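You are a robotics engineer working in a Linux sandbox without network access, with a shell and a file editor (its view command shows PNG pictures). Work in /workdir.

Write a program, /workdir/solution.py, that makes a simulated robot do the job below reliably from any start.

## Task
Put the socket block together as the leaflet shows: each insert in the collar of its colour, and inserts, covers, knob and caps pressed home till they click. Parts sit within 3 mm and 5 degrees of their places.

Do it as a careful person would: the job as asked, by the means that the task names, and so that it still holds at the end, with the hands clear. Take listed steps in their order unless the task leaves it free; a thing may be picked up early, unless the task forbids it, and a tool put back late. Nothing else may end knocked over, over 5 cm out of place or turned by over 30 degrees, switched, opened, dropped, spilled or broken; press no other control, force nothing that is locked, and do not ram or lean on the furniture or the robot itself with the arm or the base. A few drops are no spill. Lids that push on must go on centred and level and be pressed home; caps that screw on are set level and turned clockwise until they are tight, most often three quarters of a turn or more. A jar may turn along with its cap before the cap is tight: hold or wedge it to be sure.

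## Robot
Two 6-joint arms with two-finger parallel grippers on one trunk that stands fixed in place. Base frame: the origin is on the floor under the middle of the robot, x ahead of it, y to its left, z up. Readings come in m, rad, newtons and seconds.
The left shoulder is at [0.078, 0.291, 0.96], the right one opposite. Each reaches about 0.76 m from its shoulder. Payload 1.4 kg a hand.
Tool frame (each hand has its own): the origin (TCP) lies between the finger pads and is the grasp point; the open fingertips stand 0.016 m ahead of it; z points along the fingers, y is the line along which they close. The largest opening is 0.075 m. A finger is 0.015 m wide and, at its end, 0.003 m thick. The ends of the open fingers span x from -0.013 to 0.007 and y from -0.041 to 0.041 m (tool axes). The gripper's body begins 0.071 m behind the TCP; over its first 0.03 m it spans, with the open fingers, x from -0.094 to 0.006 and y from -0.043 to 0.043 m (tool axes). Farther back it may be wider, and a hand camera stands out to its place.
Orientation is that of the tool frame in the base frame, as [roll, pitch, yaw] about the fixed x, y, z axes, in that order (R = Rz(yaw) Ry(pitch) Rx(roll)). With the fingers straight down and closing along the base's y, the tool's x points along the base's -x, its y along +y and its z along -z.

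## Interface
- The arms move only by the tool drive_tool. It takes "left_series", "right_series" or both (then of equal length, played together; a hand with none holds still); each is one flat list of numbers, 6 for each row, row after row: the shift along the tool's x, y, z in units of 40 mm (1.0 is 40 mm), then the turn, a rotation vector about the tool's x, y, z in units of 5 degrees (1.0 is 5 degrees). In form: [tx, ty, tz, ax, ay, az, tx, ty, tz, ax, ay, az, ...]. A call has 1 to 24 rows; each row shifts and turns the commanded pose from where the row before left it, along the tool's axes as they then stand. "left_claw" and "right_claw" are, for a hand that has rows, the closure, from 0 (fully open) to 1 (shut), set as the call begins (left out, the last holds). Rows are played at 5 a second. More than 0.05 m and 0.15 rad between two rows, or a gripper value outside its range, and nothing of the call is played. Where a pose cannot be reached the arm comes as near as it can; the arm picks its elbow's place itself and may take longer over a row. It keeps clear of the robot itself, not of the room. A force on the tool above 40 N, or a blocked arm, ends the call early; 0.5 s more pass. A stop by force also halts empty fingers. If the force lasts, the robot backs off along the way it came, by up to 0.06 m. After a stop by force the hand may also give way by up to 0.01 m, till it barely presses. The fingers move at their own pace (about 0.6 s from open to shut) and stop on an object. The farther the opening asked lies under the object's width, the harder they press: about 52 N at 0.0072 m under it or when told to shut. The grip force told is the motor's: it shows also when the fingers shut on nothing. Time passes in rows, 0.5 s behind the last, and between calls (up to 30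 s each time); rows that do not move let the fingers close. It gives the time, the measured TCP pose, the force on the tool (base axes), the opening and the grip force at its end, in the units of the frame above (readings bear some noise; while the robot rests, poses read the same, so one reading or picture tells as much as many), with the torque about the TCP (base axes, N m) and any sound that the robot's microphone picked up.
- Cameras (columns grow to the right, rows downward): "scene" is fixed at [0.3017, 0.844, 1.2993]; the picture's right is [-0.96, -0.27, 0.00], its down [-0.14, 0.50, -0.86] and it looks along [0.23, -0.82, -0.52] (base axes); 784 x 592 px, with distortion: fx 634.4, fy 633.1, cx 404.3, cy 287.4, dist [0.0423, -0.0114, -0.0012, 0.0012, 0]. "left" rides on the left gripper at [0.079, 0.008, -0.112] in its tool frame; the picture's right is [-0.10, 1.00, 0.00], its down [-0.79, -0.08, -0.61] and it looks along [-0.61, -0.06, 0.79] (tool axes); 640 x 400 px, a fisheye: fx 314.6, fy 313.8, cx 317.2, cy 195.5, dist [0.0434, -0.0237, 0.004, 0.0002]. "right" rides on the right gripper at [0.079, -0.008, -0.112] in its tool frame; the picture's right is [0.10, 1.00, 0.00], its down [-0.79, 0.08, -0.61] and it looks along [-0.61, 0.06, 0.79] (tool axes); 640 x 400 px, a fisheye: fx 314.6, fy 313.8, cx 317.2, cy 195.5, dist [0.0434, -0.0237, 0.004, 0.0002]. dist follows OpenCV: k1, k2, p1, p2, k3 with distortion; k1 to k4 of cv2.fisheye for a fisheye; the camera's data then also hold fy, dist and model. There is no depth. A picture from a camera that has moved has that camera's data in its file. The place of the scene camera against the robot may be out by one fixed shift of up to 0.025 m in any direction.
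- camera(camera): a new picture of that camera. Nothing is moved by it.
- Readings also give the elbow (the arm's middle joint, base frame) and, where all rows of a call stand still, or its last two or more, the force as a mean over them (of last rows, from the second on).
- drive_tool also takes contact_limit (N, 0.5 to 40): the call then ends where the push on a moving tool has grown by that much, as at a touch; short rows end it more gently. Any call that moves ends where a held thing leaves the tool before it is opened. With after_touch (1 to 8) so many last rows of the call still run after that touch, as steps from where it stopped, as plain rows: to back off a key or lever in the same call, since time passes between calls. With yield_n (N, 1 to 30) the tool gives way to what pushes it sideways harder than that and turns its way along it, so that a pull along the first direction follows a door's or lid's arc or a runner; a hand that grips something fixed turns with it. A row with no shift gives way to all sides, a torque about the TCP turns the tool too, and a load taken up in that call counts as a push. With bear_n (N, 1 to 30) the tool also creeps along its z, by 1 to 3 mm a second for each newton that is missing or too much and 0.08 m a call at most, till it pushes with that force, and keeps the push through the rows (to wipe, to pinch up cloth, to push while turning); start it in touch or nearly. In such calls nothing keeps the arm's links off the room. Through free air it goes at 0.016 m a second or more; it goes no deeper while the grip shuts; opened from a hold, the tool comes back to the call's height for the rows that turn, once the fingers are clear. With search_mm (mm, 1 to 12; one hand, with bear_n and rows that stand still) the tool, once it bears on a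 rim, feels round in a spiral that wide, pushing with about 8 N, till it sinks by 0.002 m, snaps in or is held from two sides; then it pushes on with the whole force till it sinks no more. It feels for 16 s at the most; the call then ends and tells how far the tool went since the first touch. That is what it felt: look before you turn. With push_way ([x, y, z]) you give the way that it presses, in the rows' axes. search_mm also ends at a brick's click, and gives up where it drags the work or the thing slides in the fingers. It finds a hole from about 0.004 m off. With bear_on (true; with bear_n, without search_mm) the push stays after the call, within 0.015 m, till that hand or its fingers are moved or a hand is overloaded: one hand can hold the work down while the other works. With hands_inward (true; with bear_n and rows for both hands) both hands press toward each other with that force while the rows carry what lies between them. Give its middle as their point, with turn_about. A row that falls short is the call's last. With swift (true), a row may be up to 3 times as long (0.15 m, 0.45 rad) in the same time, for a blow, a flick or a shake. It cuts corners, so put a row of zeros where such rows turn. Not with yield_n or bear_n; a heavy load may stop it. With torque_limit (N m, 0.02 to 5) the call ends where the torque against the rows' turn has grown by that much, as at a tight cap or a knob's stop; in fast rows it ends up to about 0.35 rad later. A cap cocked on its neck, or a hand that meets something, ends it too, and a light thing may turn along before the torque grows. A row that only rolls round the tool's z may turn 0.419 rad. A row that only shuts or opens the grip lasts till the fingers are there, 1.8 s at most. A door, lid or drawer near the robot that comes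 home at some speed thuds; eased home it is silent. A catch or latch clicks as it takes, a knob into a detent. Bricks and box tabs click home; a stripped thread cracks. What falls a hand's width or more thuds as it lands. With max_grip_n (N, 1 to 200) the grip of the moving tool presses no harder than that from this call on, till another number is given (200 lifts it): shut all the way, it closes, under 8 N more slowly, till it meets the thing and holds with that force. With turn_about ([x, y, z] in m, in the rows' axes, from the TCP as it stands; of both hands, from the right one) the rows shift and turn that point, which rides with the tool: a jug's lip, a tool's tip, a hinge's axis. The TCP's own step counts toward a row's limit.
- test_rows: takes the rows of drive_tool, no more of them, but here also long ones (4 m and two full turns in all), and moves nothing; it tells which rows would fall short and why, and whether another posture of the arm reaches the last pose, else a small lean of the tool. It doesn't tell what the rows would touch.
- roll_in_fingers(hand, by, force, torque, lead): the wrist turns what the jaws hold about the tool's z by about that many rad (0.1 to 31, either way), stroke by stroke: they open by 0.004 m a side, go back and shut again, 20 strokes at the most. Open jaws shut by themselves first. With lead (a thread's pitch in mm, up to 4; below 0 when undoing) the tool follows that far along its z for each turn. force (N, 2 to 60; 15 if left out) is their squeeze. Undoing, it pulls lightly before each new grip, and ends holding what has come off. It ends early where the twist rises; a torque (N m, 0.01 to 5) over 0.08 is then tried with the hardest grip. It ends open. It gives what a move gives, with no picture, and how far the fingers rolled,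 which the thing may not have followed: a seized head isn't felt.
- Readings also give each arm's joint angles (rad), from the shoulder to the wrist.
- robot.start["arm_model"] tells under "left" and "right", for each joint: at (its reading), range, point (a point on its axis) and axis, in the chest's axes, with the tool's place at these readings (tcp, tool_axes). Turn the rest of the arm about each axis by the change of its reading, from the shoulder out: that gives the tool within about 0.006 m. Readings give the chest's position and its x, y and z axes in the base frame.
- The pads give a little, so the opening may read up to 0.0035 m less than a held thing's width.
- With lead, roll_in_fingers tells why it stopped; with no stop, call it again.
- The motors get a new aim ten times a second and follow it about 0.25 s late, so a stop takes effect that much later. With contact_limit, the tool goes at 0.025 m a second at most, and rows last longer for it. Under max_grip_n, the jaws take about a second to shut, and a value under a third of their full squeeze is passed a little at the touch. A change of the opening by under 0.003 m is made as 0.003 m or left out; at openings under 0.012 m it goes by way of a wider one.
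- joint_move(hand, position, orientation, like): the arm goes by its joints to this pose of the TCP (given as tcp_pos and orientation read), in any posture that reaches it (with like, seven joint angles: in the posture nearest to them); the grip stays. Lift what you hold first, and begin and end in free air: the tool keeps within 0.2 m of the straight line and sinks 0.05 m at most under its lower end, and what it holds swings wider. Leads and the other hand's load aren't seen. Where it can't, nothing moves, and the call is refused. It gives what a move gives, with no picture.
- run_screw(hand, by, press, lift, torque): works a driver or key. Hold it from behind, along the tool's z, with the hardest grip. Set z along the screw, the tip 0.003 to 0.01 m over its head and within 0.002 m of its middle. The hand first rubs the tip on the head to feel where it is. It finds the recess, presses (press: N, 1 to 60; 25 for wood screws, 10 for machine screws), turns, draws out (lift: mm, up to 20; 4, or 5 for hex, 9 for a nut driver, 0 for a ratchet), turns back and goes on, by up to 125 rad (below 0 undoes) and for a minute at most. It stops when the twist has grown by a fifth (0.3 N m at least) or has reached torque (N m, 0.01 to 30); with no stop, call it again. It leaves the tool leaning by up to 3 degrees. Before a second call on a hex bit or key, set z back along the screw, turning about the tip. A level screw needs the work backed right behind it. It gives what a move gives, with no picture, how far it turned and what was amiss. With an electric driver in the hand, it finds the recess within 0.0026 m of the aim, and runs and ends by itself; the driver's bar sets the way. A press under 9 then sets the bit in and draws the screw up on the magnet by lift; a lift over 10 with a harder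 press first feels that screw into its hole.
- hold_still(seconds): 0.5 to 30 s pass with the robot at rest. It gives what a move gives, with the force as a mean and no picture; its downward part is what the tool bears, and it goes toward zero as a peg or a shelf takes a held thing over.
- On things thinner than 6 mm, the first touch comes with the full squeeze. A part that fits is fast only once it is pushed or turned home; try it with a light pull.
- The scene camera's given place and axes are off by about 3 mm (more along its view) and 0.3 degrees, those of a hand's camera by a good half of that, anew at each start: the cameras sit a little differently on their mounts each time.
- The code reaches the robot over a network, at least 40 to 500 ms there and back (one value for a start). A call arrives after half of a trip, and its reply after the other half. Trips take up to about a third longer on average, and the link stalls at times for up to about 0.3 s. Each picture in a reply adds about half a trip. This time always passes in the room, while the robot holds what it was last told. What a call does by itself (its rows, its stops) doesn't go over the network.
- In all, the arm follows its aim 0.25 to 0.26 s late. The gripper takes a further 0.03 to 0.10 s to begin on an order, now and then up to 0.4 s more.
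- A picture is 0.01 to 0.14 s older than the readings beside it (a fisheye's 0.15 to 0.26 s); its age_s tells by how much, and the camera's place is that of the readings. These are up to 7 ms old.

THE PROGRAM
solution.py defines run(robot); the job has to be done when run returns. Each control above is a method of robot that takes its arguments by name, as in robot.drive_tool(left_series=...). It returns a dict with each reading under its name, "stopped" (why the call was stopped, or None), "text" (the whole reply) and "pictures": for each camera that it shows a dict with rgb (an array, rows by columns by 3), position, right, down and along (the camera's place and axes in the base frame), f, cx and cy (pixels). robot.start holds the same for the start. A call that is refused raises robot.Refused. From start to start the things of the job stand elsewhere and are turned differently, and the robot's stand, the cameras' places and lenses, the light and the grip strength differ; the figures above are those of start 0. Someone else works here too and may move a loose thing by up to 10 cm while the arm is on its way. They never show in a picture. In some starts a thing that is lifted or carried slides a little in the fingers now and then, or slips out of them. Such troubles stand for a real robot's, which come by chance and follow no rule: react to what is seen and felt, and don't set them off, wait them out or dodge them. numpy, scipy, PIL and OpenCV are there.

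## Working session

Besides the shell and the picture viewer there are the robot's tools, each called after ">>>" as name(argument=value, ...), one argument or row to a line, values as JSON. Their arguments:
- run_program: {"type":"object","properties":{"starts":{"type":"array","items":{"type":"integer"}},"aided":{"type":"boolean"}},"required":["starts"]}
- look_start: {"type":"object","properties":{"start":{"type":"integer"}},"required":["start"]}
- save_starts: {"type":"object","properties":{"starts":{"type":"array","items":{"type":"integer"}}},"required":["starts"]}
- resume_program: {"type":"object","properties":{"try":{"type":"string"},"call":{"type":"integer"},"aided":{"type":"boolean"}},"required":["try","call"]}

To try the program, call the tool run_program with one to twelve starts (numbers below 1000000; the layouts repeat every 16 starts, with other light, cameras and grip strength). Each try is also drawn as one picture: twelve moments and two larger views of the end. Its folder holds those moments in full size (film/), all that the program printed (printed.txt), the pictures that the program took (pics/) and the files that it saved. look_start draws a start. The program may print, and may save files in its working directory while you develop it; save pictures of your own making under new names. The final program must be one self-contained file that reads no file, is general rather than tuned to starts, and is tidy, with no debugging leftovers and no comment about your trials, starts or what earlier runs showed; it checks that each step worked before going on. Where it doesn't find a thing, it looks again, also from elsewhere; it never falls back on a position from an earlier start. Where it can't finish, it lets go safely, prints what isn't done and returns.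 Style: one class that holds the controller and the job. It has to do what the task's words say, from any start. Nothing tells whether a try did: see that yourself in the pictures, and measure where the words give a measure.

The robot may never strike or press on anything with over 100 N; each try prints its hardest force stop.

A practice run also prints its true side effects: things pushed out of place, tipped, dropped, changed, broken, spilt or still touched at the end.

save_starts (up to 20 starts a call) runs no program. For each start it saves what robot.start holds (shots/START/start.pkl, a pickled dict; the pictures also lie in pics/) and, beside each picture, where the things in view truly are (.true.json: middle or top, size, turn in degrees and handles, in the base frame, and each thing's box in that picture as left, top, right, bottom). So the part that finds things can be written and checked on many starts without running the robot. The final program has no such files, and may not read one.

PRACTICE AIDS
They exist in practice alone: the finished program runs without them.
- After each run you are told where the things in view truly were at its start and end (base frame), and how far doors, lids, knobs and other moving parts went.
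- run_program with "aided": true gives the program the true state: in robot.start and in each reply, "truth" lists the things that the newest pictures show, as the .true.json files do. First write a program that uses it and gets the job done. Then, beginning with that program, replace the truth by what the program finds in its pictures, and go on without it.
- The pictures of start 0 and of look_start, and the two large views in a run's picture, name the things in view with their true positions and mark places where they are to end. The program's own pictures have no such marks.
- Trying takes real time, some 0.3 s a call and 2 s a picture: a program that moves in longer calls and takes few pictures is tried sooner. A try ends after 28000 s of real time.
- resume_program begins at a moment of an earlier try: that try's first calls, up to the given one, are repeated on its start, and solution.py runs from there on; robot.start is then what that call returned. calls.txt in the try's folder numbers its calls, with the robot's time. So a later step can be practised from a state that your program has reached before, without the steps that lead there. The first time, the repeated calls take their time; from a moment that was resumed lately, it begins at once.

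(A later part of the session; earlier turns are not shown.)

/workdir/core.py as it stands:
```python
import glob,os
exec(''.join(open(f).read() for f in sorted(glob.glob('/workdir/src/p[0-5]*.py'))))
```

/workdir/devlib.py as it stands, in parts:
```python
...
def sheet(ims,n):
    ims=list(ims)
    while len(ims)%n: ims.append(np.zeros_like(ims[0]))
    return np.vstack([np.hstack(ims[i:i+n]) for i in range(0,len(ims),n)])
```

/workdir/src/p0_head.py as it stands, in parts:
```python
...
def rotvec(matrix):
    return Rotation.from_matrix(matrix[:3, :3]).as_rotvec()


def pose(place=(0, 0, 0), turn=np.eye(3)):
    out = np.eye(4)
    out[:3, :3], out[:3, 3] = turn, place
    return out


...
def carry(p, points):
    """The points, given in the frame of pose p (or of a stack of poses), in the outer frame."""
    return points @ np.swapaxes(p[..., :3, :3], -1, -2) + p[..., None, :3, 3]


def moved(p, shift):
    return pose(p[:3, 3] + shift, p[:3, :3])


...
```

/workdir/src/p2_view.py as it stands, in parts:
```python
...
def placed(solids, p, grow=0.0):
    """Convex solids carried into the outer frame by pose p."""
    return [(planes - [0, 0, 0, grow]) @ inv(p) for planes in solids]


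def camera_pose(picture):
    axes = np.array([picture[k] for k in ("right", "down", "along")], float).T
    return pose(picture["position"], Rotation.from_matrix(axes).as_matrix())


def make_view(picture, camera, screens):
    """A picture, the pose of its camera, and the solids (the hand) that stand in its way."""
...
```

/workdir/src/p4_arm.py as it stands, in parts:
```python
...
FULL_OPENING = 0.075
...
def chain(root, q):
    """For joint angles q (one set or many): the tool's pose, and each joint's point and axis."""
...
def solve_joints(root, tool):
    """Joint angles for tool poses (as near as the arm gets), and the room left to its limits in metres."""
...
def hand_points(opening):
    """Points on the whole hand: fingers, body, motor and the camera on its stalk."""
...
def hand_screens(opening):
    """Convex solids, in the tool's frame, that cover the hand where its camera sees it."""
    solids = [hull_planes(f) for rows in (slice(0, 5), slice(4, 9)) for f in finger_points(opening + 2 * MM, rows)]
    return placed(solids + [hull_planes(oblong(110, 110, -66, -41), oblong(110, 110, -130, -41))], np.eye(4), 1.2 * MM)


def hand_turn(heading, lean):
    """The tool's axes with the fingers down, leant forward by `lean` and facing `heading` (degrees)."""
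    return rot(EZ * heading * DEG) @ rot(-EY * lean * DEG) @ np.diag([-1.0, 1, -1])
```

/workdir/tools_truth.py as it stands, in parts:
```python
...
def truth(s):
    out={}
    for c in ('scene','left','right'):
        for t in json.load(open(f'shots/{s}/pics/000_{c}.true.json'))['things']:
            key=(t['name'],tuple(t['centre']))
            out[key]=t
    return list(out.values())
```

```bash
cd /workdir; cat >> src/p4_arm.py <<'E'


# ---------------------------------------------------------------- keeping clear

TABLE_TOP, BOARD_THICK = 0.74, 0.012
TRAVEL_FLOOR = TABLE_TOP + 0.085


def crate(p, middle, half):
    """An obstacle: a box with these half sizes round `middle` in the frame of pose p."""
    return inv(p @ pose(middle)), np.asarray(half, float)


def clearance(points, crates, floor=TABLE_TOP):
    """The least distance from each set of points (last but one axis) to the floor and the obstacles."""
    least = points[..., 2].min(-1) - floor
    low, high = points.reshape(-1, 3).min(0), points.reshape(-1, 3).max(0)
    for frame, half in crates:
        middle = inv(frame)[:3, 3]
        if np.linalg.norm(np.clip(middle, low, high) - middle) < np.linalg.norm(half) + 0.03:
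            out = np.abs(points @ frame[:3, :3].T + frame[:3, 3]) - half
            least = np.minimum(least, (np.linalg.norm(np.maximum(out, 0), axis=-1) + np.minimum(out.max(-1), 0)).min(-1))
    return least


def own_body(side):
    """The slab that the arms stand on, its mast, and the other arm where it waits."""
    return [crate(np.eye(4), (0.05, 0, 0.84), (0.135, 0.44, 0.045)), crate(np.eye(4), (0, 0, 1.2), (0.08, 0.06, 0.4)),
            crate(np.eye(4), (0.2, -0.47 * side, 1.1), (0.22, 0.17, 0.17)),
            crate(np.eye(4), (0.06, 0.3 * side, 0.95), (0.075, 0.06, 0.1))]
E
cat > src/p6_job.py <<'E'


# ---------------------------------------------------------------- the controller and the job

class SocketBlockJob:
    """Finds the parts with the hand cameras and fits them one by one, steering by sight against the box."""

    def __init__(self, robot):
        self.robot = robot
        self.arms = []
        for name, side in zip(HANDS, (1, -1)):
            points = np.array(robot.start["arm_model"][name]["point"]) + robot.start["chest position"]
            self.arms.append(Record(name=name, side=side, root=np.r_[points[0, :2], points[1, 2]], offset=np.zeros(6),
                                    drag=np.array([0.2, 0.7, 0.5, 0.5, 0.25, 0.3]) * DEG, load=np.zeros((0, 3))))
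        self.note(robot.start)
        for arm in self.arms:
            arm.sent, arm.parked = arm.read.copy(), False
        self.box = None

    # ------------------------------------------------------------ moving

    def note(self, reply):
        """Takes over the readings of a reply."""
        self.reply = reply
        for arm in self.arms:
            turn = Rotation.from_euler("xyz", reply[arm.name + "_orientation"]).as_matrix()
            arm.read_tool = pose(reply[arm.name + "_tcp_pos"], turn)
            arm.read = solve_joints(arm.root, arm.read_tool)[0]
            arm.q = arm.read + arm.offset
            arm.tool = chain(arm.root, arm.q)[0]
            arm.opening = reply[arm.name + "_grip_width"]
            arm.force = np.array(reply[arm.name + "_contact_force"])

    def play(self, arm, path, opening=None, pace=1.0, rest=0, free=True, **options):
        """Commands the joints along a path. Tells whether it was played to its end."""
        joints = [arm.sent]
        for q in path:
            start, goal = joints[-1], q - arm.offset
            for count in itertools.count(max(1, int(np.abs(goal - start).max() / (0.14 * pace)))):
                steps = np.linspace(start, goal, count + 1)
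                tools = chain(arm.root, steps)[0]
                if (np.array([gap(a, b) for a, b in zip(tools, tools[1:])]) < pace * np.array([0.045, 0.14])).all():
                    break
            joints += list(steps[1:])
        joints += joints[-1:] * rest
        tools = chain(arm.root, np.array(joints))[0]
        rows = [np.r_[step[:3, 3] / 0.04, rotvec(step) / (5 * DEG)] for step in map(np.matmul, map(inv, tools), tools[1:])]
        if opening is not None:
            options[arm.name + "_claw"] = float(np.clip(1 - opening / FULL_OPENING, 0, 1))
        self.heard = ""
        for first in range(0, len(rows), 24):
            series = {arm.name + "_series": np.ravel(rows[first:first + 24]).tolist()}
            self.note(self.robot.drive_tool(**series, **options))
            self.heard += self.reply["text"]
            arm.sent = joints[min(first + 24, len(rows))]
            if self.reply["stopped"] or "out of reach" in self.reply["text"]:
                arm.sent = arm.read.copy()
                return False
        if free:
            arm.sent = arm.read + np.clip(arm.sent - arm.read, -2.5 * DEG, 2.5 * DEG)
        return True

    def outline(self, arm, opening=None):
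        """Points on the hand and on what it holds, in the tool's frame."""
        return np.vstack([hand_points(max(arm.opening, opening or 0)), arm.load])

    def route(self, arm, goal, opening=None):
        """Joint waypoints to the goal: up clear of the parts, across, and down."""
        points = self.outline(arm, opening)
        crates = own_body(arm.side) + ([crate(self.box, (0, 0, 0.05), (0.16, 0.055, 0.05))] if self.box is not None else [])
        ends = chain(arm.root, np.array([arm.q, goal]))[0]
        if gap(*ends)[0] < 0.025 and gap(*ends)[1] < 12 * DEG:
            return [goal]
        home = solve_joints(arm.root, pose((0.38, 0.24 * arm.side, 0.95), hand_turn(0, 10)))[0]
        best = None
        for extra, via in itertools.product((0, 0.02, 0.04, 0.07, 0.11), ([], [home])):
            lifts = np.maximum(TRAVEL_FLOOR + 0.003 + extra - carry(ends, points)[..., 2].min(-1), 0)
            up, down = (solve_joints(arm.root, np.array([moved(end, EZ * lift * k) for k in (0.5, 1)]))[0]
                        for end, lift in zip(ends, lifts))
            cross = [up[1]] + via + [down[1]]
            steps = np.vstack([np.linspace(a, b, 14) for a, b in zip(cross, cross[1:])])
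            room = clearance(carry(chain(arm.root, steps)[0], points), crates, TRAVEL_FLOOR).min()
            cost = extra + 0.09 * len(via) - 20 * min(room, 0)
            if best is None or cost < best[0]:
                best = cost, (list(up) if lifts[0] else []) + via + (list(down[::-1]) if lifts[1] else []) + [goal]
        return best[1]

    def park(self, arm):
        if not arm.parked:
            goal = solve_joints(arm.root, pose((0.27, 0.45 * arm.side, 0.97), hand_turn(25 * arm.side, 5)))[0]
            arm.parked = self.play(arm, self.route(arm, goal))

    def travel(self, arm, tool, opening=None):
        """Takes the tool to a pose in free air, with the other arm out of the way."""
        for other in self.arms:
            if other is not arm:
                self.park(other)
        arm.parked = False
        return self.play(arm, self.route(arm, solve_joints(arm.root, tool)[0], opening), opening)

    def look(self, arm):
        picture = self.robot.camera(camera=arm.name)["pictures"][arm.name]
        camera = arm.tool @ inv(arm.read_tool) @ camera_pose(picture)
        return make_view(picture, camera, placed(hand_screens(arm.opening), arm.tool))
E
cat > src/dev_base.py <<'E'


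import pickle
np.set_printoptions(precision=1, suppress=True, linewidth=200, floatmode='fixed')
LOG = open('dev.log', 'w')
def log(*a): print(*a, file=LOG, flush=True)
class Spy:
    """Wraps the robot: keeps every picture with the readings and truth beside it."""
    def __init__(s, robot):
        s.r = robot; s.start = robot.start; s.Refused = robot.Refused; s.last = robot.start; s.shots = []; s.tag = ''; s.n = 0; s.truth = {}
        s.keep(robot.start)
    def keep(s, r):
        for t in r.get('truth', []):
            s.truth[t['name'] + (str(t['centre']) if 'cap' in t['name'] else '')] = t
    def drive_tool(s, **k):
        s.n += 1; r = s.last = s.r.drive_tool(**k)
        extra = [l for l in r['text'].split('\n') if not l.startswith(('left_', 'right_', 't:', 'chest', 'left joints', 'right joints'))]
        if extra or r['stopped']: log('   call', s.n, 't', r['t'], r['stopped'], extra)
        return r
    def camera(s, camera):
        s.n += 1; r = s.r.camera(camera=camera); s.keep(r); p = dict(r['pictures'][camera]); s.now = r.get('truth')
        p['rgb'] = cv2.imencode('.png', p['rgb'])[1]
        s.shots.append(dict(n=s.n, tag=s.tag, hand=camera, pic=p, read={k: v for k, v in s.last.items() if k.startswith(camera + '_') or k == 't'}, truth=r.get('truth')))
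        return r
    def __getattr__(s, k):
        s.n += 1
        return getattr(s.r, k)
    def save(s):
        pickle.dump(({k: v for k, v in s.start.items() if k != 'pictures'}, s.shots), open('shots.pkl', 'wb'))
E
cat > src/dev_collect.py <<'E'
SURVEY=[(0.33,0.38,10,-8),(0.52,0.32,-10,12),(0.49,0.08,-15,20),(0.42,0.14,-75,0),(0.33,0.10,-20,-8)]
def run(robot):
    r=Spy(robot); J=SocketBlockJob(r); rng=np.random.default_rng(int(robot.start['left_tcp_pos'][0]*1e4))
    tb=r.truth['wall box']; J.box=pose(np.array(tb['centre'])-[0,0,0.025],rot(EZ*tb['yaw']*DEG))
    done=set()
    for arm in J.arms:
        for x,y,hd,ln in SURVEY:
            r.tag='survey'; J.travel(arm,pose((x,y*arm.side,0.93),hand_turn(hd*arm.side,ln))); J.look(arm)
        things={k:t for k,t in r.truth.items() if any(w in k for w in('insert','cover','knob','cap'))}
        crates=own_body(arm.side)+[crate(J.box,(0,0,.025),(.16,.052,.035))]+[crate(pose(t['centre'],rot(EZ*t['yaw']*DEG)),(0,0,0),np.array(t['size'])/2+.004) for t in things.values()]
        def ok(T,m=0.014): return solve_joints(arm.root,T)[1]>0.012 and clearance(carry(T,hand_points(.075)),crates,0.752)>m
        for k,t in things.items():
            if k in done or (arm.side>0 and t['centre'][1]<0): continue
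            for i in range(400):
                T=pose(t['centre'],hand_turn(rng.uniform(-130,130),rng.uniform(-40,45))); T=moved(T,EZ*(t['size'][2]/2+0.04)+rng.normal(0,.004,3))
                if ok(T): r.tag=k; J.travel(arm,T); J.look(arm); done.add(k); break
        for sx in (0.071*rng.integers(-1,2),-0.129*arm.side):
            for ln in range(int(rng.integers(10,35)),55,3):
                T=pose(carry(J.box,np.array([[sx,0,0.095]]))[0],hand_turn(tb['yaw']+90,ln))
                if ok(T,0.005): r.tag='box'; J.travel(arm,T); J.look(arm); break
    r.save()
E
cat > build.sh <<'E'
#!/bin/bash
cat /workdir/src/p[0-9]*.py "$@" > /workdir/solution.py; python3 -m py_compile /workdir/solution.py
E
chmod +x build.sh; ./build.sh src/dev_base.py src/dev_collect.py
```

```text
(no output)
```

>>> run_program(
  starts=[3,15],
  aided=true,
)

```text
start 3: the program ran to its end; ended at 107 s after 50 calls; force stops 0; side effects: none; picture: runs/007_start3/film.png
truly, at the start (base frame, m): wall box middle [0.642, -0.029, 0.777], turned -78.0 degrees; cover frame middle [0.493, 0.247, 0.765], turned 7.0 degrees; switch insert middle [0.48, 0.122, 0.773], turned -83.0 degrees; socket insert middle [0.345, -0.184, 0.76], turned 104.0 degrees; timer insert middle [0.386, -0.086, 0.773], turned 123.0 degrees; switch cover middle [0.395, 0.005, 0.76], turned 49.0 degrees; socket cover middle [0.361, 0.103, 0.762], turned 6.0 degrees; timer cover middle [0.536, -0.338, 0.752], turned 160.0 degrees; timer knob middle [0.438, -0.22, 0.76], turned -163.0 degrees; blanking cap middle [0.466, -0.111, 0.763], turned -8.0 degrees; blanking cap middle [0.487, -0.03, 0.763], turned -120.0 degrees; brown parts board middle [0.505, 0.039, 0.751], turned -83.0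 degrees
truly, at the end (base frame, m): wall box middle [0.642, -0.029, 0.777], turned -78.0 degrees; cover frame middle [0.493, 0.247, 0.765], turned 7.0 degrees; switch insert middle [0.48, 0.122, 0.773], turned -83.0 degrees; socket insert middle [0.345, -0.184, 0.76], turned 104.0 degrees; timer insert middle [0.386, -0.086, 0.773], turned 123.0 degrees; switch cover middle [0.395, 0.005, 0.76], turned 49.0 degrees; socket cover middle [0.361, 0.103, 0.762], turned 6.0 degrees; timer cover middle [0.536, -0.338, 0.752], turned 160.0 degrees; timer knob middle [0.438, -0.22, 0.76], turned -163.0 degrees; blanking cap middle [0.466, -0.111, 0.763], turned -8.0 degrees; blanking cap middle [0.487, -0.03, 0.763], turned -120.0 degrees; socket block leaflet middle [0.887, -0.072, 0.873], turned -78.0 degrees; brown parts board middle [0.505, 0.039, 0.751], turned -83.0 degrees; tart middle [0.616, 0.466, 0.754], turned 90.0 degrees; tart middle [0.616, 0.383, 0.754], turned 147.0 degrees; pizza box left front ear middle [0.581, 0.614, 0.741], turned to -0.0 degrees (shut 90.0, open 0.0)
truly, parts that move: pizza box left front ear turns from 90 (shut) to 0 (open) degrees: -0 at the start, -0 to -0 on the way, -0 at the end

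start 15: the program ran to its end; ended at 85 s after 59 calls; force stops 0; side effects: sb box is still touched; picture: runs/007_start15/film.png
truly, at the start (base frame, m): wall box middle [0.584, 0.095, 0.777], turned -90.0 degrees; cover frame middle [0.522, 0.318, 0.765], turned 0.0 degrees; switch insert middle [0.483, -0.058, 0.773], turned 14.0 degrees; socket insert middle [0.447, -0.173, 0.761], turned -37.0 degrees; timer insert middle [0.495, 0.11, 0.773], turned -90.0 degrees; switch cover middle [0.361, 0.165, 0.758], turned 165.0 degrees; socket cover middle [0.507, 0.412, 0.75], turned -17.0 degrees; timer cover middle [0.446, 0.021, 0.764], turned -20.0 degrees; timer knob middle [0.319, -0.138, 0.748], turned -68.0 degrees; blanking cap middle [0.425, -0.043, 0.763], turned 0.0 degrees; blanking cap middle [0.686, -0.135, 0.751], turned 17.0 degrees; brown parts board middle [0.51, 0.11, 0.751], turned -90.0 degrees
truly, at the end (base frame, m): wall box middle [0.584, 0.095, 0.777], turned -90.0 degrees; cover frame middle [0.522, 0.318, 0.765], turned 0.0 degrees; switch insert middle [0.483, -0.058, 0.773], turned 14.0 degrees; socket insert middle [0.447, -0.173, 0.761], turned -37.0 degrees; timer insert middle [0.495, 0.11, 0.773], turned -90.0 degrees; switch cover middle [0.361, 0.165, 0.758], turned 165.0 degrees; socket cover middle [0.507, 0.412, 0.75], turned -17.0 degrees; timer cover middle [0.446, 0.021, 0.764], turned -20.0 degrees; timer knob middle [0.319, -0.138, 0.748], turned -68.0 degrees; blanking cap middle [0.425, -0.043, 0.763], turned 0.0 degrees; blanking cap middle [0.686, -0.135, 0.751], turned 17.0 degrees; brown parts board middle [0.51, 0.11, 0.751], turned -90.0 degrees; tart middle [0.616, 0.533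, 0.754], turned 147.0 degrees; tart middle [0.616, 0.616, 0.754], turned 90.0 degrees; socket block leaflet middle [0.852, -0.011, 0.873], turned -70.0 degrees; tart middle [0.7, 0.533, 0.754], turned -99.0 degrees
```

```bash
cd /workdir; cat runs/*_start3/dev.log runs/*_start15/dev.log | cut -c1-250
```

```text
   call 25 t 42.9 stopped in row 11 (left hand): the arm was blocked; the commanded pose is now the measured one ['stops so far: 1', 'stopped in row 11 (left hand): the arm was blocked; the commanded pose is now the measured one']
   call 27 t 47.4 stopped in row 16 (left hand): the arm was blocked; the commanded pose is now the measured one ['stops so far: 2', 'stopped in row 16 (left hand): the arm was blocked; the commanded pose is now the measured one']
   call 28 t 48.6 None ['stops so far: 2']
   call 30 t 49.5 None ['left hand out of reach, approached as far as the arm can: row 1 (row 1: joint 3, 4 at its end (1 is at the shoulder); short by 0.023 m and 0.035 rad)', 'stops so far: 2']
   call 31 t 51.1 None ['stops so far: 2']
   call 33 t 52.1 None ['left hand out of reach, approached as far as the arm can: row 1 (row 1: joint 3, 4 at its end (1 is at the shoulder); short by 0.024 m and 0.035 rad)', 'stops so far: 2']
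   call 34 t 54.0 None ['stops so far: 2']
   call 36 t 54.9 None ['left hand out of reach, approached as far as the arm can: row 1 (row 1: joint 3, 4 at its end (1 is at the shoulder); short by 0.023 m and 0.035 rad)', 'stops so far: 2']
   call 37 t 57.1 None ['stops so far: 2']
   call 39 t 58.1 None ['left hand out of reach, approached as far as the arm can: row 1 (row 1: joint 3, 4 at its end (1 is at the shoulder); short by 0.023 m and 0.035 rad)', 'stops so far: 2']
   call 40 t 60.1 None ['stops so far: 2']
   call 42 t 61.2 None ['left hand out of reach, approached as far as the arm can: row 1 (row 1: joint 3, 4 at its end (1 is at the shoulder); short by 0.023 m and 0.035 rad)', 'stops so far: 2']
   call 43 t 64.4 None ['stops so far: 2']
   call 45 t 65.3 None ['left hand out of reach, approached as far as the arm can: row 1 (row 1: joint 3, 4 at its end (1 is at the shoulder); short by 0.023 m and 0.035 rad)', 'stops so far: 2']
   call 46 t 70.2 None ['stops so far: 2']
   call 48 t 71.2 None ['left hand out of reach, approached as far as the arm can: row 1 (row 1: joint 3, 4 at its end (1 is at the shoulder); short by 0.023 m and 0.035 rad)', 'stops so far: 2']
   call 49 t 73.3 None ['stops so far: 2']
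   call 51 t 74.3 None ['left hand out of reach, approached as far as the arm can: row 1 (row 1: joint 3, 4 at its end (1 is at the shoulder); short by 0.024 m and 0.035 rad)', 'stops so far: 2']
   call 52 t 77.9 None ['stops so far: 2']
   call 54 t 78.9 None ['left hand out of reach, approached as far as the arm can: row 1 (row 1: joint 3, 4 at its end (1 is at the shoulder); short by 0.023 m and 0.035 rad)', 'stops so far: 2']
   call 55 t 81.9 None ['stops so far: 2']
   call 57 t 82.8 None ['left hand out of reach, approached as far as the arm can: row 1 (row 1: joint 3, 4 at its end (1 is at the shoulder); short by 0.023 m and 0.035 rad)', 'stops so far: 2']
   call 58 t 85.0 None ['stops so far: 2']
```

```bash
cd /workdir; cat > an2.py <<'E'
from core import *
import pickle
np.set_printoptions(precision=3,suppress=True,linewidth=190,floatmode='fixed')
st,sh=pickle.load(open('runs/007_start15/shots.pkl','rb'))
for s in sh[:14]:
    h=s['hand']; r=s['read']; print(s['n'],s['tag'][:14],h,r['t'],r[h+'_tcp_pos'],r[h+'_orientation'],r[h+'_joint angles'],r[h+'_contact_force'])
E
python3 an2.py; ls runs/007_start15/film; python3 -c "
import cv2,glob
from devlib import sheet
fs=sorted(glob.glob('runs/007_start15/film/*.png')); cv2.imwrite('v/a.png',sheet([cv2.resize(cv2.imread(f),(520,390)) for f in fs[4:7]],3))"
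```

```text
3 survey left 4.2 [0.3313, 0.3795, 0.9334] [3.136, -0.133, -2.962] [-0.262, 0.346, 0.0, 1.635, 1.293, 1.587, -0.082] [-0.9, -1.2, -0.2]
5 survey left 6.0 [0.5189, 0.3225, 0.9322] [3.134, 0.209, 2.972] [-0.044, 0.756, 0.0, 0.956, 1.22, 1.532, -0.208] [-5.7, 0.4, -2.1]
7 survey left 8.0 [0.4896, 0.0801, 0.9245] [3.141, 0.334, 2.875] [0.478, 0.719, 0.0, 1.061, 1.033, 1.639, 0.201] [1.9, -0.4, 0.7]
9 survey left 10.3 [0.421, 0.1405, 0.9259] [3.142, -0.01, 1.839] [0.499, 0.621, 0.0, 1.223, 1.304, 1.578, -0.803] [4.4, -2.1, 0.1]
11 survey left 12.5 [0.3332, 0.1009, 0.9262] [3.134, -0.141, 2.792] [0.586, 0.569, 0.0, 1.339, 1.372, 1.545, 0.236] [2.4, -1.8, -0.2]
13 cover frame left 15.2 [0.5275, 0.3228, 0.8135] [3.133, -0.113, 2.189] [0.058, 1.119, 0.0, 0.803, 1.285, 1.665, -0.892] [3.6, -0.3, -0.4]
15 timer insert left 20.1 [0.4891, 0.1089, 0.8426] [-3.138, 0.728, -2.314] [0.583, 0.757, 0.0, 1.388, 0.85, 2.286, 1.354] [1.2, -0.1, 0.6]
17 switch cover left 24.6 [0.3647, 0.1718, 0.8122] [3.136, 0.77, 2.32] [0.265, 0.145, 0.0, 2.595, -0.288, 1.199, -0.419] [-0.4, 0.2, 0.8]
19 socket cover left 29.2 [0.5102, 0.4043, 0.8072] [3.121, -0.677, 1.328] [0.07, 0.798, 0.0, 1.71, 0.469, 2.231, -1.806] [-2.0, -0.1, 1.2]
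22 timer cover left 35.5 [0.4537, 0.0203, 0.8165] [3.138, -0.283, -2.332] [0.443, 1.145, 0.0, 0.792, 1.299, 1.304, 1.239] [3.8, -1.1, 0.4]
24 box left 39.5 [0.5918, 0.0209, 0.8652] [-3.135, 0.587, -3.133] [0.529, 1.428, 0.0, -0.002, 1.194, 1.854, 0.461] [-1.1, 0.6, 0.5]
26 box left 42.9 [0.6044, 0.1127, 0.8474] [3.084, 0.457, 3.136] [0.368, 1.44, 0.0, 0.009, 1.281, 1.784, 0.332] [-1.5, 0.6, -0.7]
29 survey right 48.6 [0.3289, -0.382, 0.9294] [-3.142, -0.138, 2.958] [-0.274, 0.346, 0.0, 1.653, 1.281, 1.583, -0.091] [-3.8, 0.0, -1.0]
32 survey right 51.1 [0.518, -0.3223, 0.9289] [-3.138, 0.202, -2.979] [-0.044, 0.759, 0.0, 0.965, 1.218, 1.532, -0.202] [0.1, 0.3, 0.4]
00_0s.png
01_6s.png
02_20s.png
03_29s.png
04_35s.png
05_43s.png
06_54s.png
07_60s.png
08_65s.png
09_71s.png
10_85s.png
11_85s.png
```

View /workdir/v/a.png

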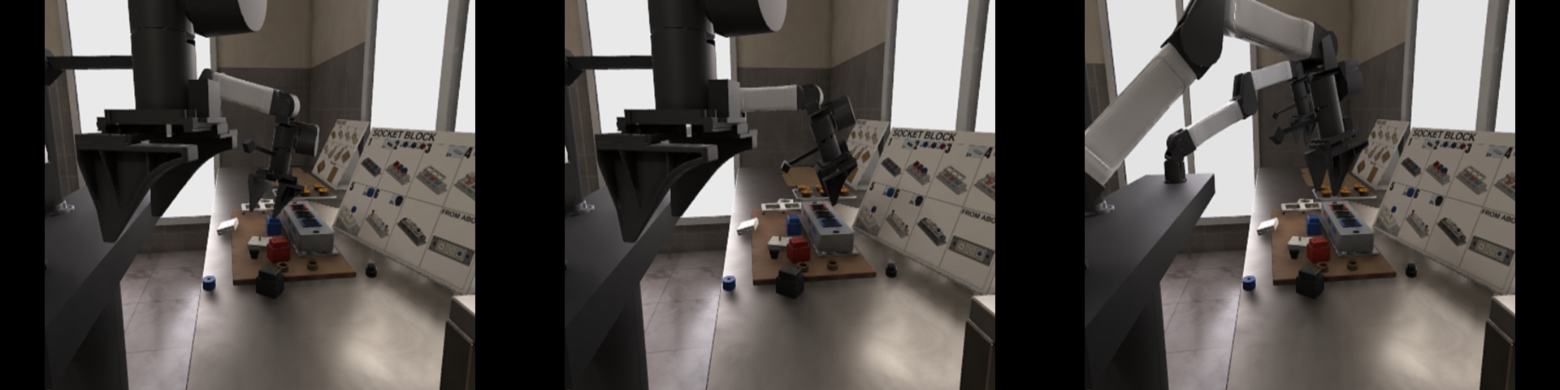

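```bash
cd /workdir && ls -la . src runs && cat build.sh core.py && wc -l src/*
```

```text
.:
total 132
drwxr-xr-x  9 agent agent  4096 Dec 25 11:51 .
drwxr-xr-x 22 root  root   4096 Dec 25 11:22 ..
drwxr-xr-x  2 agent agent  4096 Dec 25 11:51 __pycache__
-rw-r--r--  1 agent agent   335 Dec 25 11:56 an2.py
-rw-r--r--  1 agent agent  1773 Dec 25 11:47 an3.py
-rwxr-xr-x  1 agent agent   112 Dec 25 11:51 build.sh
-rw-r--r--  1 agent agent    99 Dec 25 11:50 core.py
-rw-r--r--  1 agent agent     0 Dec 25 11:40 dev.log
-rw-r--r--  1 agent agent  3779 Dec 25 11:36 devlib.py
-rw-r--r--  1 agent agent  6266 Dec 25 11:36 dims.py
-rw-r--r--  1 agent agent  6266 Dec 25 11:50 dims_old.py
-rw-r--r--  1 agent agent 15249 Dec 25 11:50 old_core.py
drwxr-xr-x  2 agent agent  4096 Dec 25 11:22 pics
drwxr-xr-x  9 agent agent  4096 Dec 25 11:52 runs
drwxr-xr-x 18 agent agent  4096 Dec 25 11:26 shots
-rw-r--r--  1 agent agent 32840 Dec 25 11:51 solution.py
drwxr-xr-x  2 agent agent  4096 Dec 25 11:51 src
drwxr-xr-x  3 agent agent  4096 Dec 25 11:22 start0
-rw-r--r--  1 agent agent   262 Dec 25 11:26 tools_truth.py
drwxr-xr-x  2 agent agent  4096 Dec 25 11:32 v

runs:
total 36
drwxr-xr-x 9 agent agent 4096 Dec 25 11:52 .
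drwxr-xr-x 9 agent agent 4096 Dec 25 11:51 ..
drwxr-xr-x 4 agent agent 4096 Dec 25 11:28 002_start4
drwxr-xr-x 4 agent agent 4096 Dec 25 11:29 003_start4
drwxr-xr-x 4 agent agent 4096 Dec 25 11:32 004_start4
drwxr-xr-x 4 agent agent 4096 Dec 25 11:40 005_start4
drwxr-xr-x 4 agent agent 4096 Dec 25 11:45 006_start4
drwxr-xr-x 4 agent agent 4096 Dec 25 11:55 007_start15
drwxr-xr-x 4 agent agent 4096 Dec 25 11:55 007_start3

src:
total 60
drwxr-xr-x 2 agent agent 4096 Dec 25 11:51 .
drwxr-xr-x 9 agent agent 4096 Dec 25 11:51 ..
-rw-r--r-- 1 agent agent 1516 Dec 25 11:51 dev_base.py
-rw-r--r-- 1 agent agent 1590 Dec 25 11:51 dev_collect.py
-rw-r--r-- 1 agent agent 1636 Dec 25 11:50 p0_head.py
-rw-r--r-- 1 agent agent 4535 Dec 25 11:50 p1_shape.py
-rw-r--r-- 1 agent agent 3622 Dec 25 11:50 p1b_parts.py
-rw-r--r-- 1 agent agent 8211 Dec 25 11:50 p2_view.py
-rw-r--r-- 1 agent agent 6190 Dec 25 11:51 p4_arm.py
-rw-r--r-- 1 agent agent 5540 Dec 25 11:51 p6_job.py
#!/bin/bash
cat /workdir/src/p[0-9]*.py "$@" > /workdir/solution.py; python3 -m py_compile /workdir/solution.py
import glob,os
exec(''.join(open(f).read() for f in sorted(glob.glob('/workdir/src/p[0-5]*.py'))))
   29 src/dev_base.py
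   21 src/dev_collect.py
   63 src/p0_head.py
   95 src/p1_shape.py
   70 src/p1b_parts.py
  159 src/p2_view.py
  122 src/p4_arm.py
  104 src/p6_job.py
  663 total
```

```bash
cd /workdir && cat src/p0_head.py src/p1_shape.py src/p1b_parts.py
```

```text
"""Puts the socket block together: inserts, frame, covers, knob and caps, in the leaflet's order."""
import itertools
from types import SimpleNamespace as Record

import cv2
import numpy as np
from scipy.sparse import csr_matrix
from scipy.spatial import ConvexHull
from scipy.spatial.transform import Rotation

MM = 0.001
DEG = np.pi / 180
EX, EY, EZ = np.eye(3)
HANDS = ("left", "right")


# ---------------------------------------------------------------- poses (4 x 4 matrices)

def unit(v):
    return v / (np.linalg.norm(v, axis=-1, keepdims=True) + 1e-12)


def rot(vector):
    return cv2.Rodrigues(np.asarray(vector, float))[0]


def rotvec(matrix):
    return Rotation.from_matrix(matrix[:3, :3]).as_rotvec()


def pose(place=(0, 0, 0), turn=np.eye(3)):
    out = np.eye(4)
    out[:3, :3], out[:3, 3] = turn, place
    return out


def spin(axis, degrees):
    return pose(turn=rot(axis * degrees * DEG))


def inv(p):
    return pose(-p[:3, :3].T @ p[:3, 3], p[:3, :3].T)


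def carry(p, points):
    """The points, given in the frame of pose p (or of a stack of poses), in the outer frame."""
    return points @ np.swapaxes(p[..., :3, :3], -1, -2) + p[..., None, :3, 3]


def moved(p, shift):
    return pose(p[:3, 3] + shift, p[:3, :3])


def gap(a, b):
    """Distance and angle between two poses."""
    cosine = (np.sum(a[:3, :3] * b[:3, :3]) - 1) / 2
    return np.linalg.norm(a[:3, 3] - b[:3, 3]), np.arccos(np.clip(cosine, -1, 1))


def swing(a, b):
    """The smallest rotation that takes direction a to direction b."""
    axis = np.cross(a, b)
    return rot(unit(axis) * np.arctan2(np.linalg.norm(axis), a @ b))


# ---------------------------------------------------------------- shapes (drawn in mm)

PLAIN, RED, BLUE, DARK, WHITE, BRASS, GREY, BROWN = range(8)
# The way in RGB in which each paint stands out from what is around it.
TONES = np.array([[0, 0, 0], [.82, -.55, -.27], [-.75, 0, .75], [-.58, -.58, -.58], [0, 0, 0],
                  [.5, .3, -.8], [0, 0, 0], [.7, 0, -.7]], np.float32)


def oblong(length, width, z, x=0.0, y=0.0, corner=0.0):
    """Outline of a level rectangle, anticlockwise, with its corners rounded."""
    points = []
    for k, (sx, sy) in enumerate([(1, 1), (-1, 1), (-1, -1), (1, -1)]):
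        for a in np.pi / 2 * (k + (np.linspace(0, 1, 3) if corner else np.zeros(1))):
            points.append([x + sx * (length / 2 - corner) + corner * np.cos(a),
                           y + sy * (width / 2 - corner) + corner * np.sin(a), z])
    return np.array(points) * MM


def circle(diameter, z, x=0.0, y=0.0, sides=20):
    a = np.arange(sides) * 2 * np.pi / sides
    radius = diameter / 2 / np.cos(np.pi / sides) ** 0.7
    return np.c_[x + radius * np.cos(a), y + radius * np.sin(a), np.full(sides, z)] * MM


def hull_planes(*outlines):
    """The convex solid round the points, as rows (normal, offset) that are negative inside."""
    return np.unique(np.round(ConvexHull(np.vstack(outlines)).equations, 5), axis=0)


def edge(a, b, face1, face2, paint, outward=None):
    return "edge", np.r_[a, b, face1, face2, unit(face1 + face2) if outward is None else outward, paint]


def dots(points, face, paint):
    return [("spot", np.r_[p, face, paint]) for p in points]


def solid(*outlines):
    return [("solid", np.vstack(outlines))]


def walls(low, high, paint, rims=(True, True), hole=False):
    """The edges of the walls that join two outlines."""
    out = []
    normals = unit(np.cross(np.roll(low, -1, 0) - low, high - low)) * (-1 if hole else 1)
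    for i, normal in enumerate(normals):
        j = (i + 1) % len(low)
        out += [edge(outline[i], outline[j], normal, face, paint)
                for outline, face, wanted in zip((low, high), (-EZ, EZ), rims) if wanted]
        if not hole and np.linalg.norm(high[j] - low[j]) > 4.5 * MM:
            out.append(edge(low[j], high[j], normal, normals[j], paint))
    return out


def block(low, high, paint, rims=(True, True)):
    out = solid(low, high) + walls(low, high, paint, rims)
    for outline, face, wanted in zip((low, high), (-EZ, EZ), rims):
        corners = outline[len(outline) // 8::len(outline) // 4]
        ring = np.vstack([corners, (corners + np.roll(corners, 1, 0)) / 2]) - outline.mean(0)
        out += dots(outline.mean(0) + 0.8 * ring, face, paint) if wanted else []
    middle = (low + high) / 2
    for i, (a, b) in enumerate(zip(middle, np.roll(middle, -1, 0))):
        shares = (0.2, 0.5, 0.8) if np.linalg.norm(b - a) > 10 * MM else (0.5,) * (i % 2 == 0 and len(low) > 12)
        out += dots([a + s * (b - a) for s in shares], unit(np.cross(b - a, high[i] - low[i])), paint)
    return out


def mark(outline, face, paint):
    """A patch of paint, or a hole, on a face."""
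    out = dots([outline.mean(0)], face, paint)
    for a, b in zip(outline, np.roll(outline, -1, 0)):
        side = unit(np.cross(b - a, face))
        out.append(edge(a, b, face, face, paint, side * np.sign(side @ (a - outline.mean(0)))))
    return out


def make_shape(step, pieces):
    """A rigid thing as edge samples to match (`step` mm apart), spots of known paint and convex solids."""
    rows = []
    for line in (data for kind, data in pieces if kind == "edge"):
        a, b = line[:3], line[3:6]
        count = max(1, int(round(np.linalg.norm(b - a) / (step * MM))))
        rows += [np.r_[a + (k + 0.5) / count * (b - a), unit(b - a), line[6:]] for k in range(count)]
    rows = np.array(rows)
    spots = np.array([data for kind, data in pieces if kind == "spot"])
    solids = [data for kind, data in pieces if kind == "solid"]
    at, along, face1, face2, outward = np.split(rows[:, :15], 5, axis=1)
    bend = np.sum(face1 * face2, 1)
    low, high = np.vstack(solids).min(0), np.vstack(solids).max(0)
    return Record(at=at, along=along, face1=face1, face2=face2, outward=outward, paint=rows[:, 15].astype(int),
                  flat=bend > 0.9999, sharp=bend < 0.6, spot_at=spots[:, :3], spot_face=spots[:, 3:6],
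                  spot_paint=spots[:, 6].astype(int), solids=[hull_planes(s) for s in solids],
                  points=np.vstack(solids), middle=(low + high) / 2, half=(high - low) / 2)


PITCH, HOLE_X, BOX_TOP, COLLAR_TOP, FRAME_THICK = 71.0, 129.0, 47.0, 51.0, 7.0
COLLAR_PAINTS = (RED, DARK, BLUE)


def box_pieces(length=289.7, width=87.6, top=BOX_TOP, collar=51.4, inner=(46.5, 40.5), hole=17.7, flange=4.0,
               label=(46.0, 19.7, 27.0), hole_x=HOLE_X):
    out = block(oblong(length, width, flange, corner=6), oblong(length, width, top, corner=6), GREY, (False, True))
    out += block(oblong(320, 104, 0), oblong(320, 104, flange), GREY, (False, True))
    for x, paint in zip((-PITCH, 0, PITCH), COLLAR_PAINTS):
        low, high = oblong(collar, collar, top, x), oblong(collar, collar, COLLAR_TOP, x)
        out += solid(low, high) + walls(low, high, paint)
        out += walls(oblong(*inner, top, x), oblong(*inner, COLLAR_TOP, x), PLAIN, (False, True), hole=True)
        out += dots(oblong(30, 46, COLLAR_TOP, x), EZ, paint)
        out += mark(oblong(label[0], label[1], -width / 2, x, label[2])[:, [0, 2, 1]], -EY, paint)
    return out + [p for x in (-hole_x, hole_x) for p in mark(circle(hole, top, x, sides=12), EZ, DARK)]


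def board_pieces():
    return block(oblong(500, 280, 0), oblong(500, 280, 12), BROWN, (False, True))


def insert_pieces(paint, body=(46.0, 40.0, 30.0), head=(38.3, 27.3, 43.0)):
    out = block(oblong(*body[:2], 0), oblong(*body), paint)
    out += block(oblong(*head[:2], body[2]), oblong(*head), paint, (False, True))
    return out + [p for x in (-10, 10) for p in mark(oblong(6, 10, head[2], x), EZ, BRASS)]


def frame_pieces(window=53.0, low=0.6, high=6.4):
    out = walls(oblong(222, 80, low, corner=5), oblong(222, 80, high, corner=5), WHITE)
    for x in (-PITCH, 0, PITCH):
        out += walls(oblong(window, window, low, x), oblong(window, window, high, x), WHITE, hole=True)
    bars = [(218, 13.5, 0, y) for y in (-33.25, 33.25)] + [(18, 53, x, 0) for x in (-35.5, 35.5)]
    for length, width, x, y in bars + [(13.5, 53, x, 0) for x in (-104.25, 104.25)]:
        out += solid(oblong(length, width, low, x, y), oblong(length, width, high, x, y))
        for z, face in ((low, -EZ), (high, EZ)):
            out += dots(np.array([[x + k * (length - 13) / 2, y + k * (width - 13) / 2, z] for k in (-.8, 0, .8)]) * MM,
                        face, WHITE)
    return out


def plate(height, side=56.0, low=0.0):
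    return block(oblong(side, side, low, corner=2.2), oblong(side, side, height, corner=2.2), WHITE)


def switch_cover_pieces(height=15.0, dash=(13.5, 3.7)):
    return plate(height) + mark(oblong(*dash, height), EZ, RED)


def socket_cover_pieces(height=20.7, well=38.6, floor=10.4):
    out = [p for p in plate(height) if p[0] != "solid"] + solid(oblong(56, 56, 0), oblong(56, 56, floor))
    for length, width, x, y in [(56, 8.5, 0, -23.7), (56, 8.5, 0, 23.7), (8.5, 56, -23.7, 0), (8.5, 56, 23.7, 0)]:
        out += solid(oblong(length - 1, width, floor, x, y), oblong(length - 1, width, height, x, y))
    out += mark(circle(well, height), EZ, PLAIN)
    return out + [p for x in (-9.5, 9.5) for p in mark(circle(4.2, floor, x, sides=8), EZ, DARK)]


def timer_cover_pieces(height=14.3, spindle=(5.1, 24.0), dial=21.5):
    out = plate(height) + block(circle(spindle[0], height, sides=8), circle(*spindle, sides=8), BRASS)
    return out + dots([np.array([0, 0, spindle[1] * MM])], EZ, BRASS)


def knob_pieces(diameter=27.0, height=17.0):
    return block(circle(diameter, 0), circle(diameter, height), BLUE)


def cap_pieces(head=23.0, stem=17.0, neck=12.0, height=22.0):
    return (block(circle(head, neck), circle(head, height), DARK)
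            + block(circle(stem, 0), circle(stem, neck), DARK, (True, False)))
```

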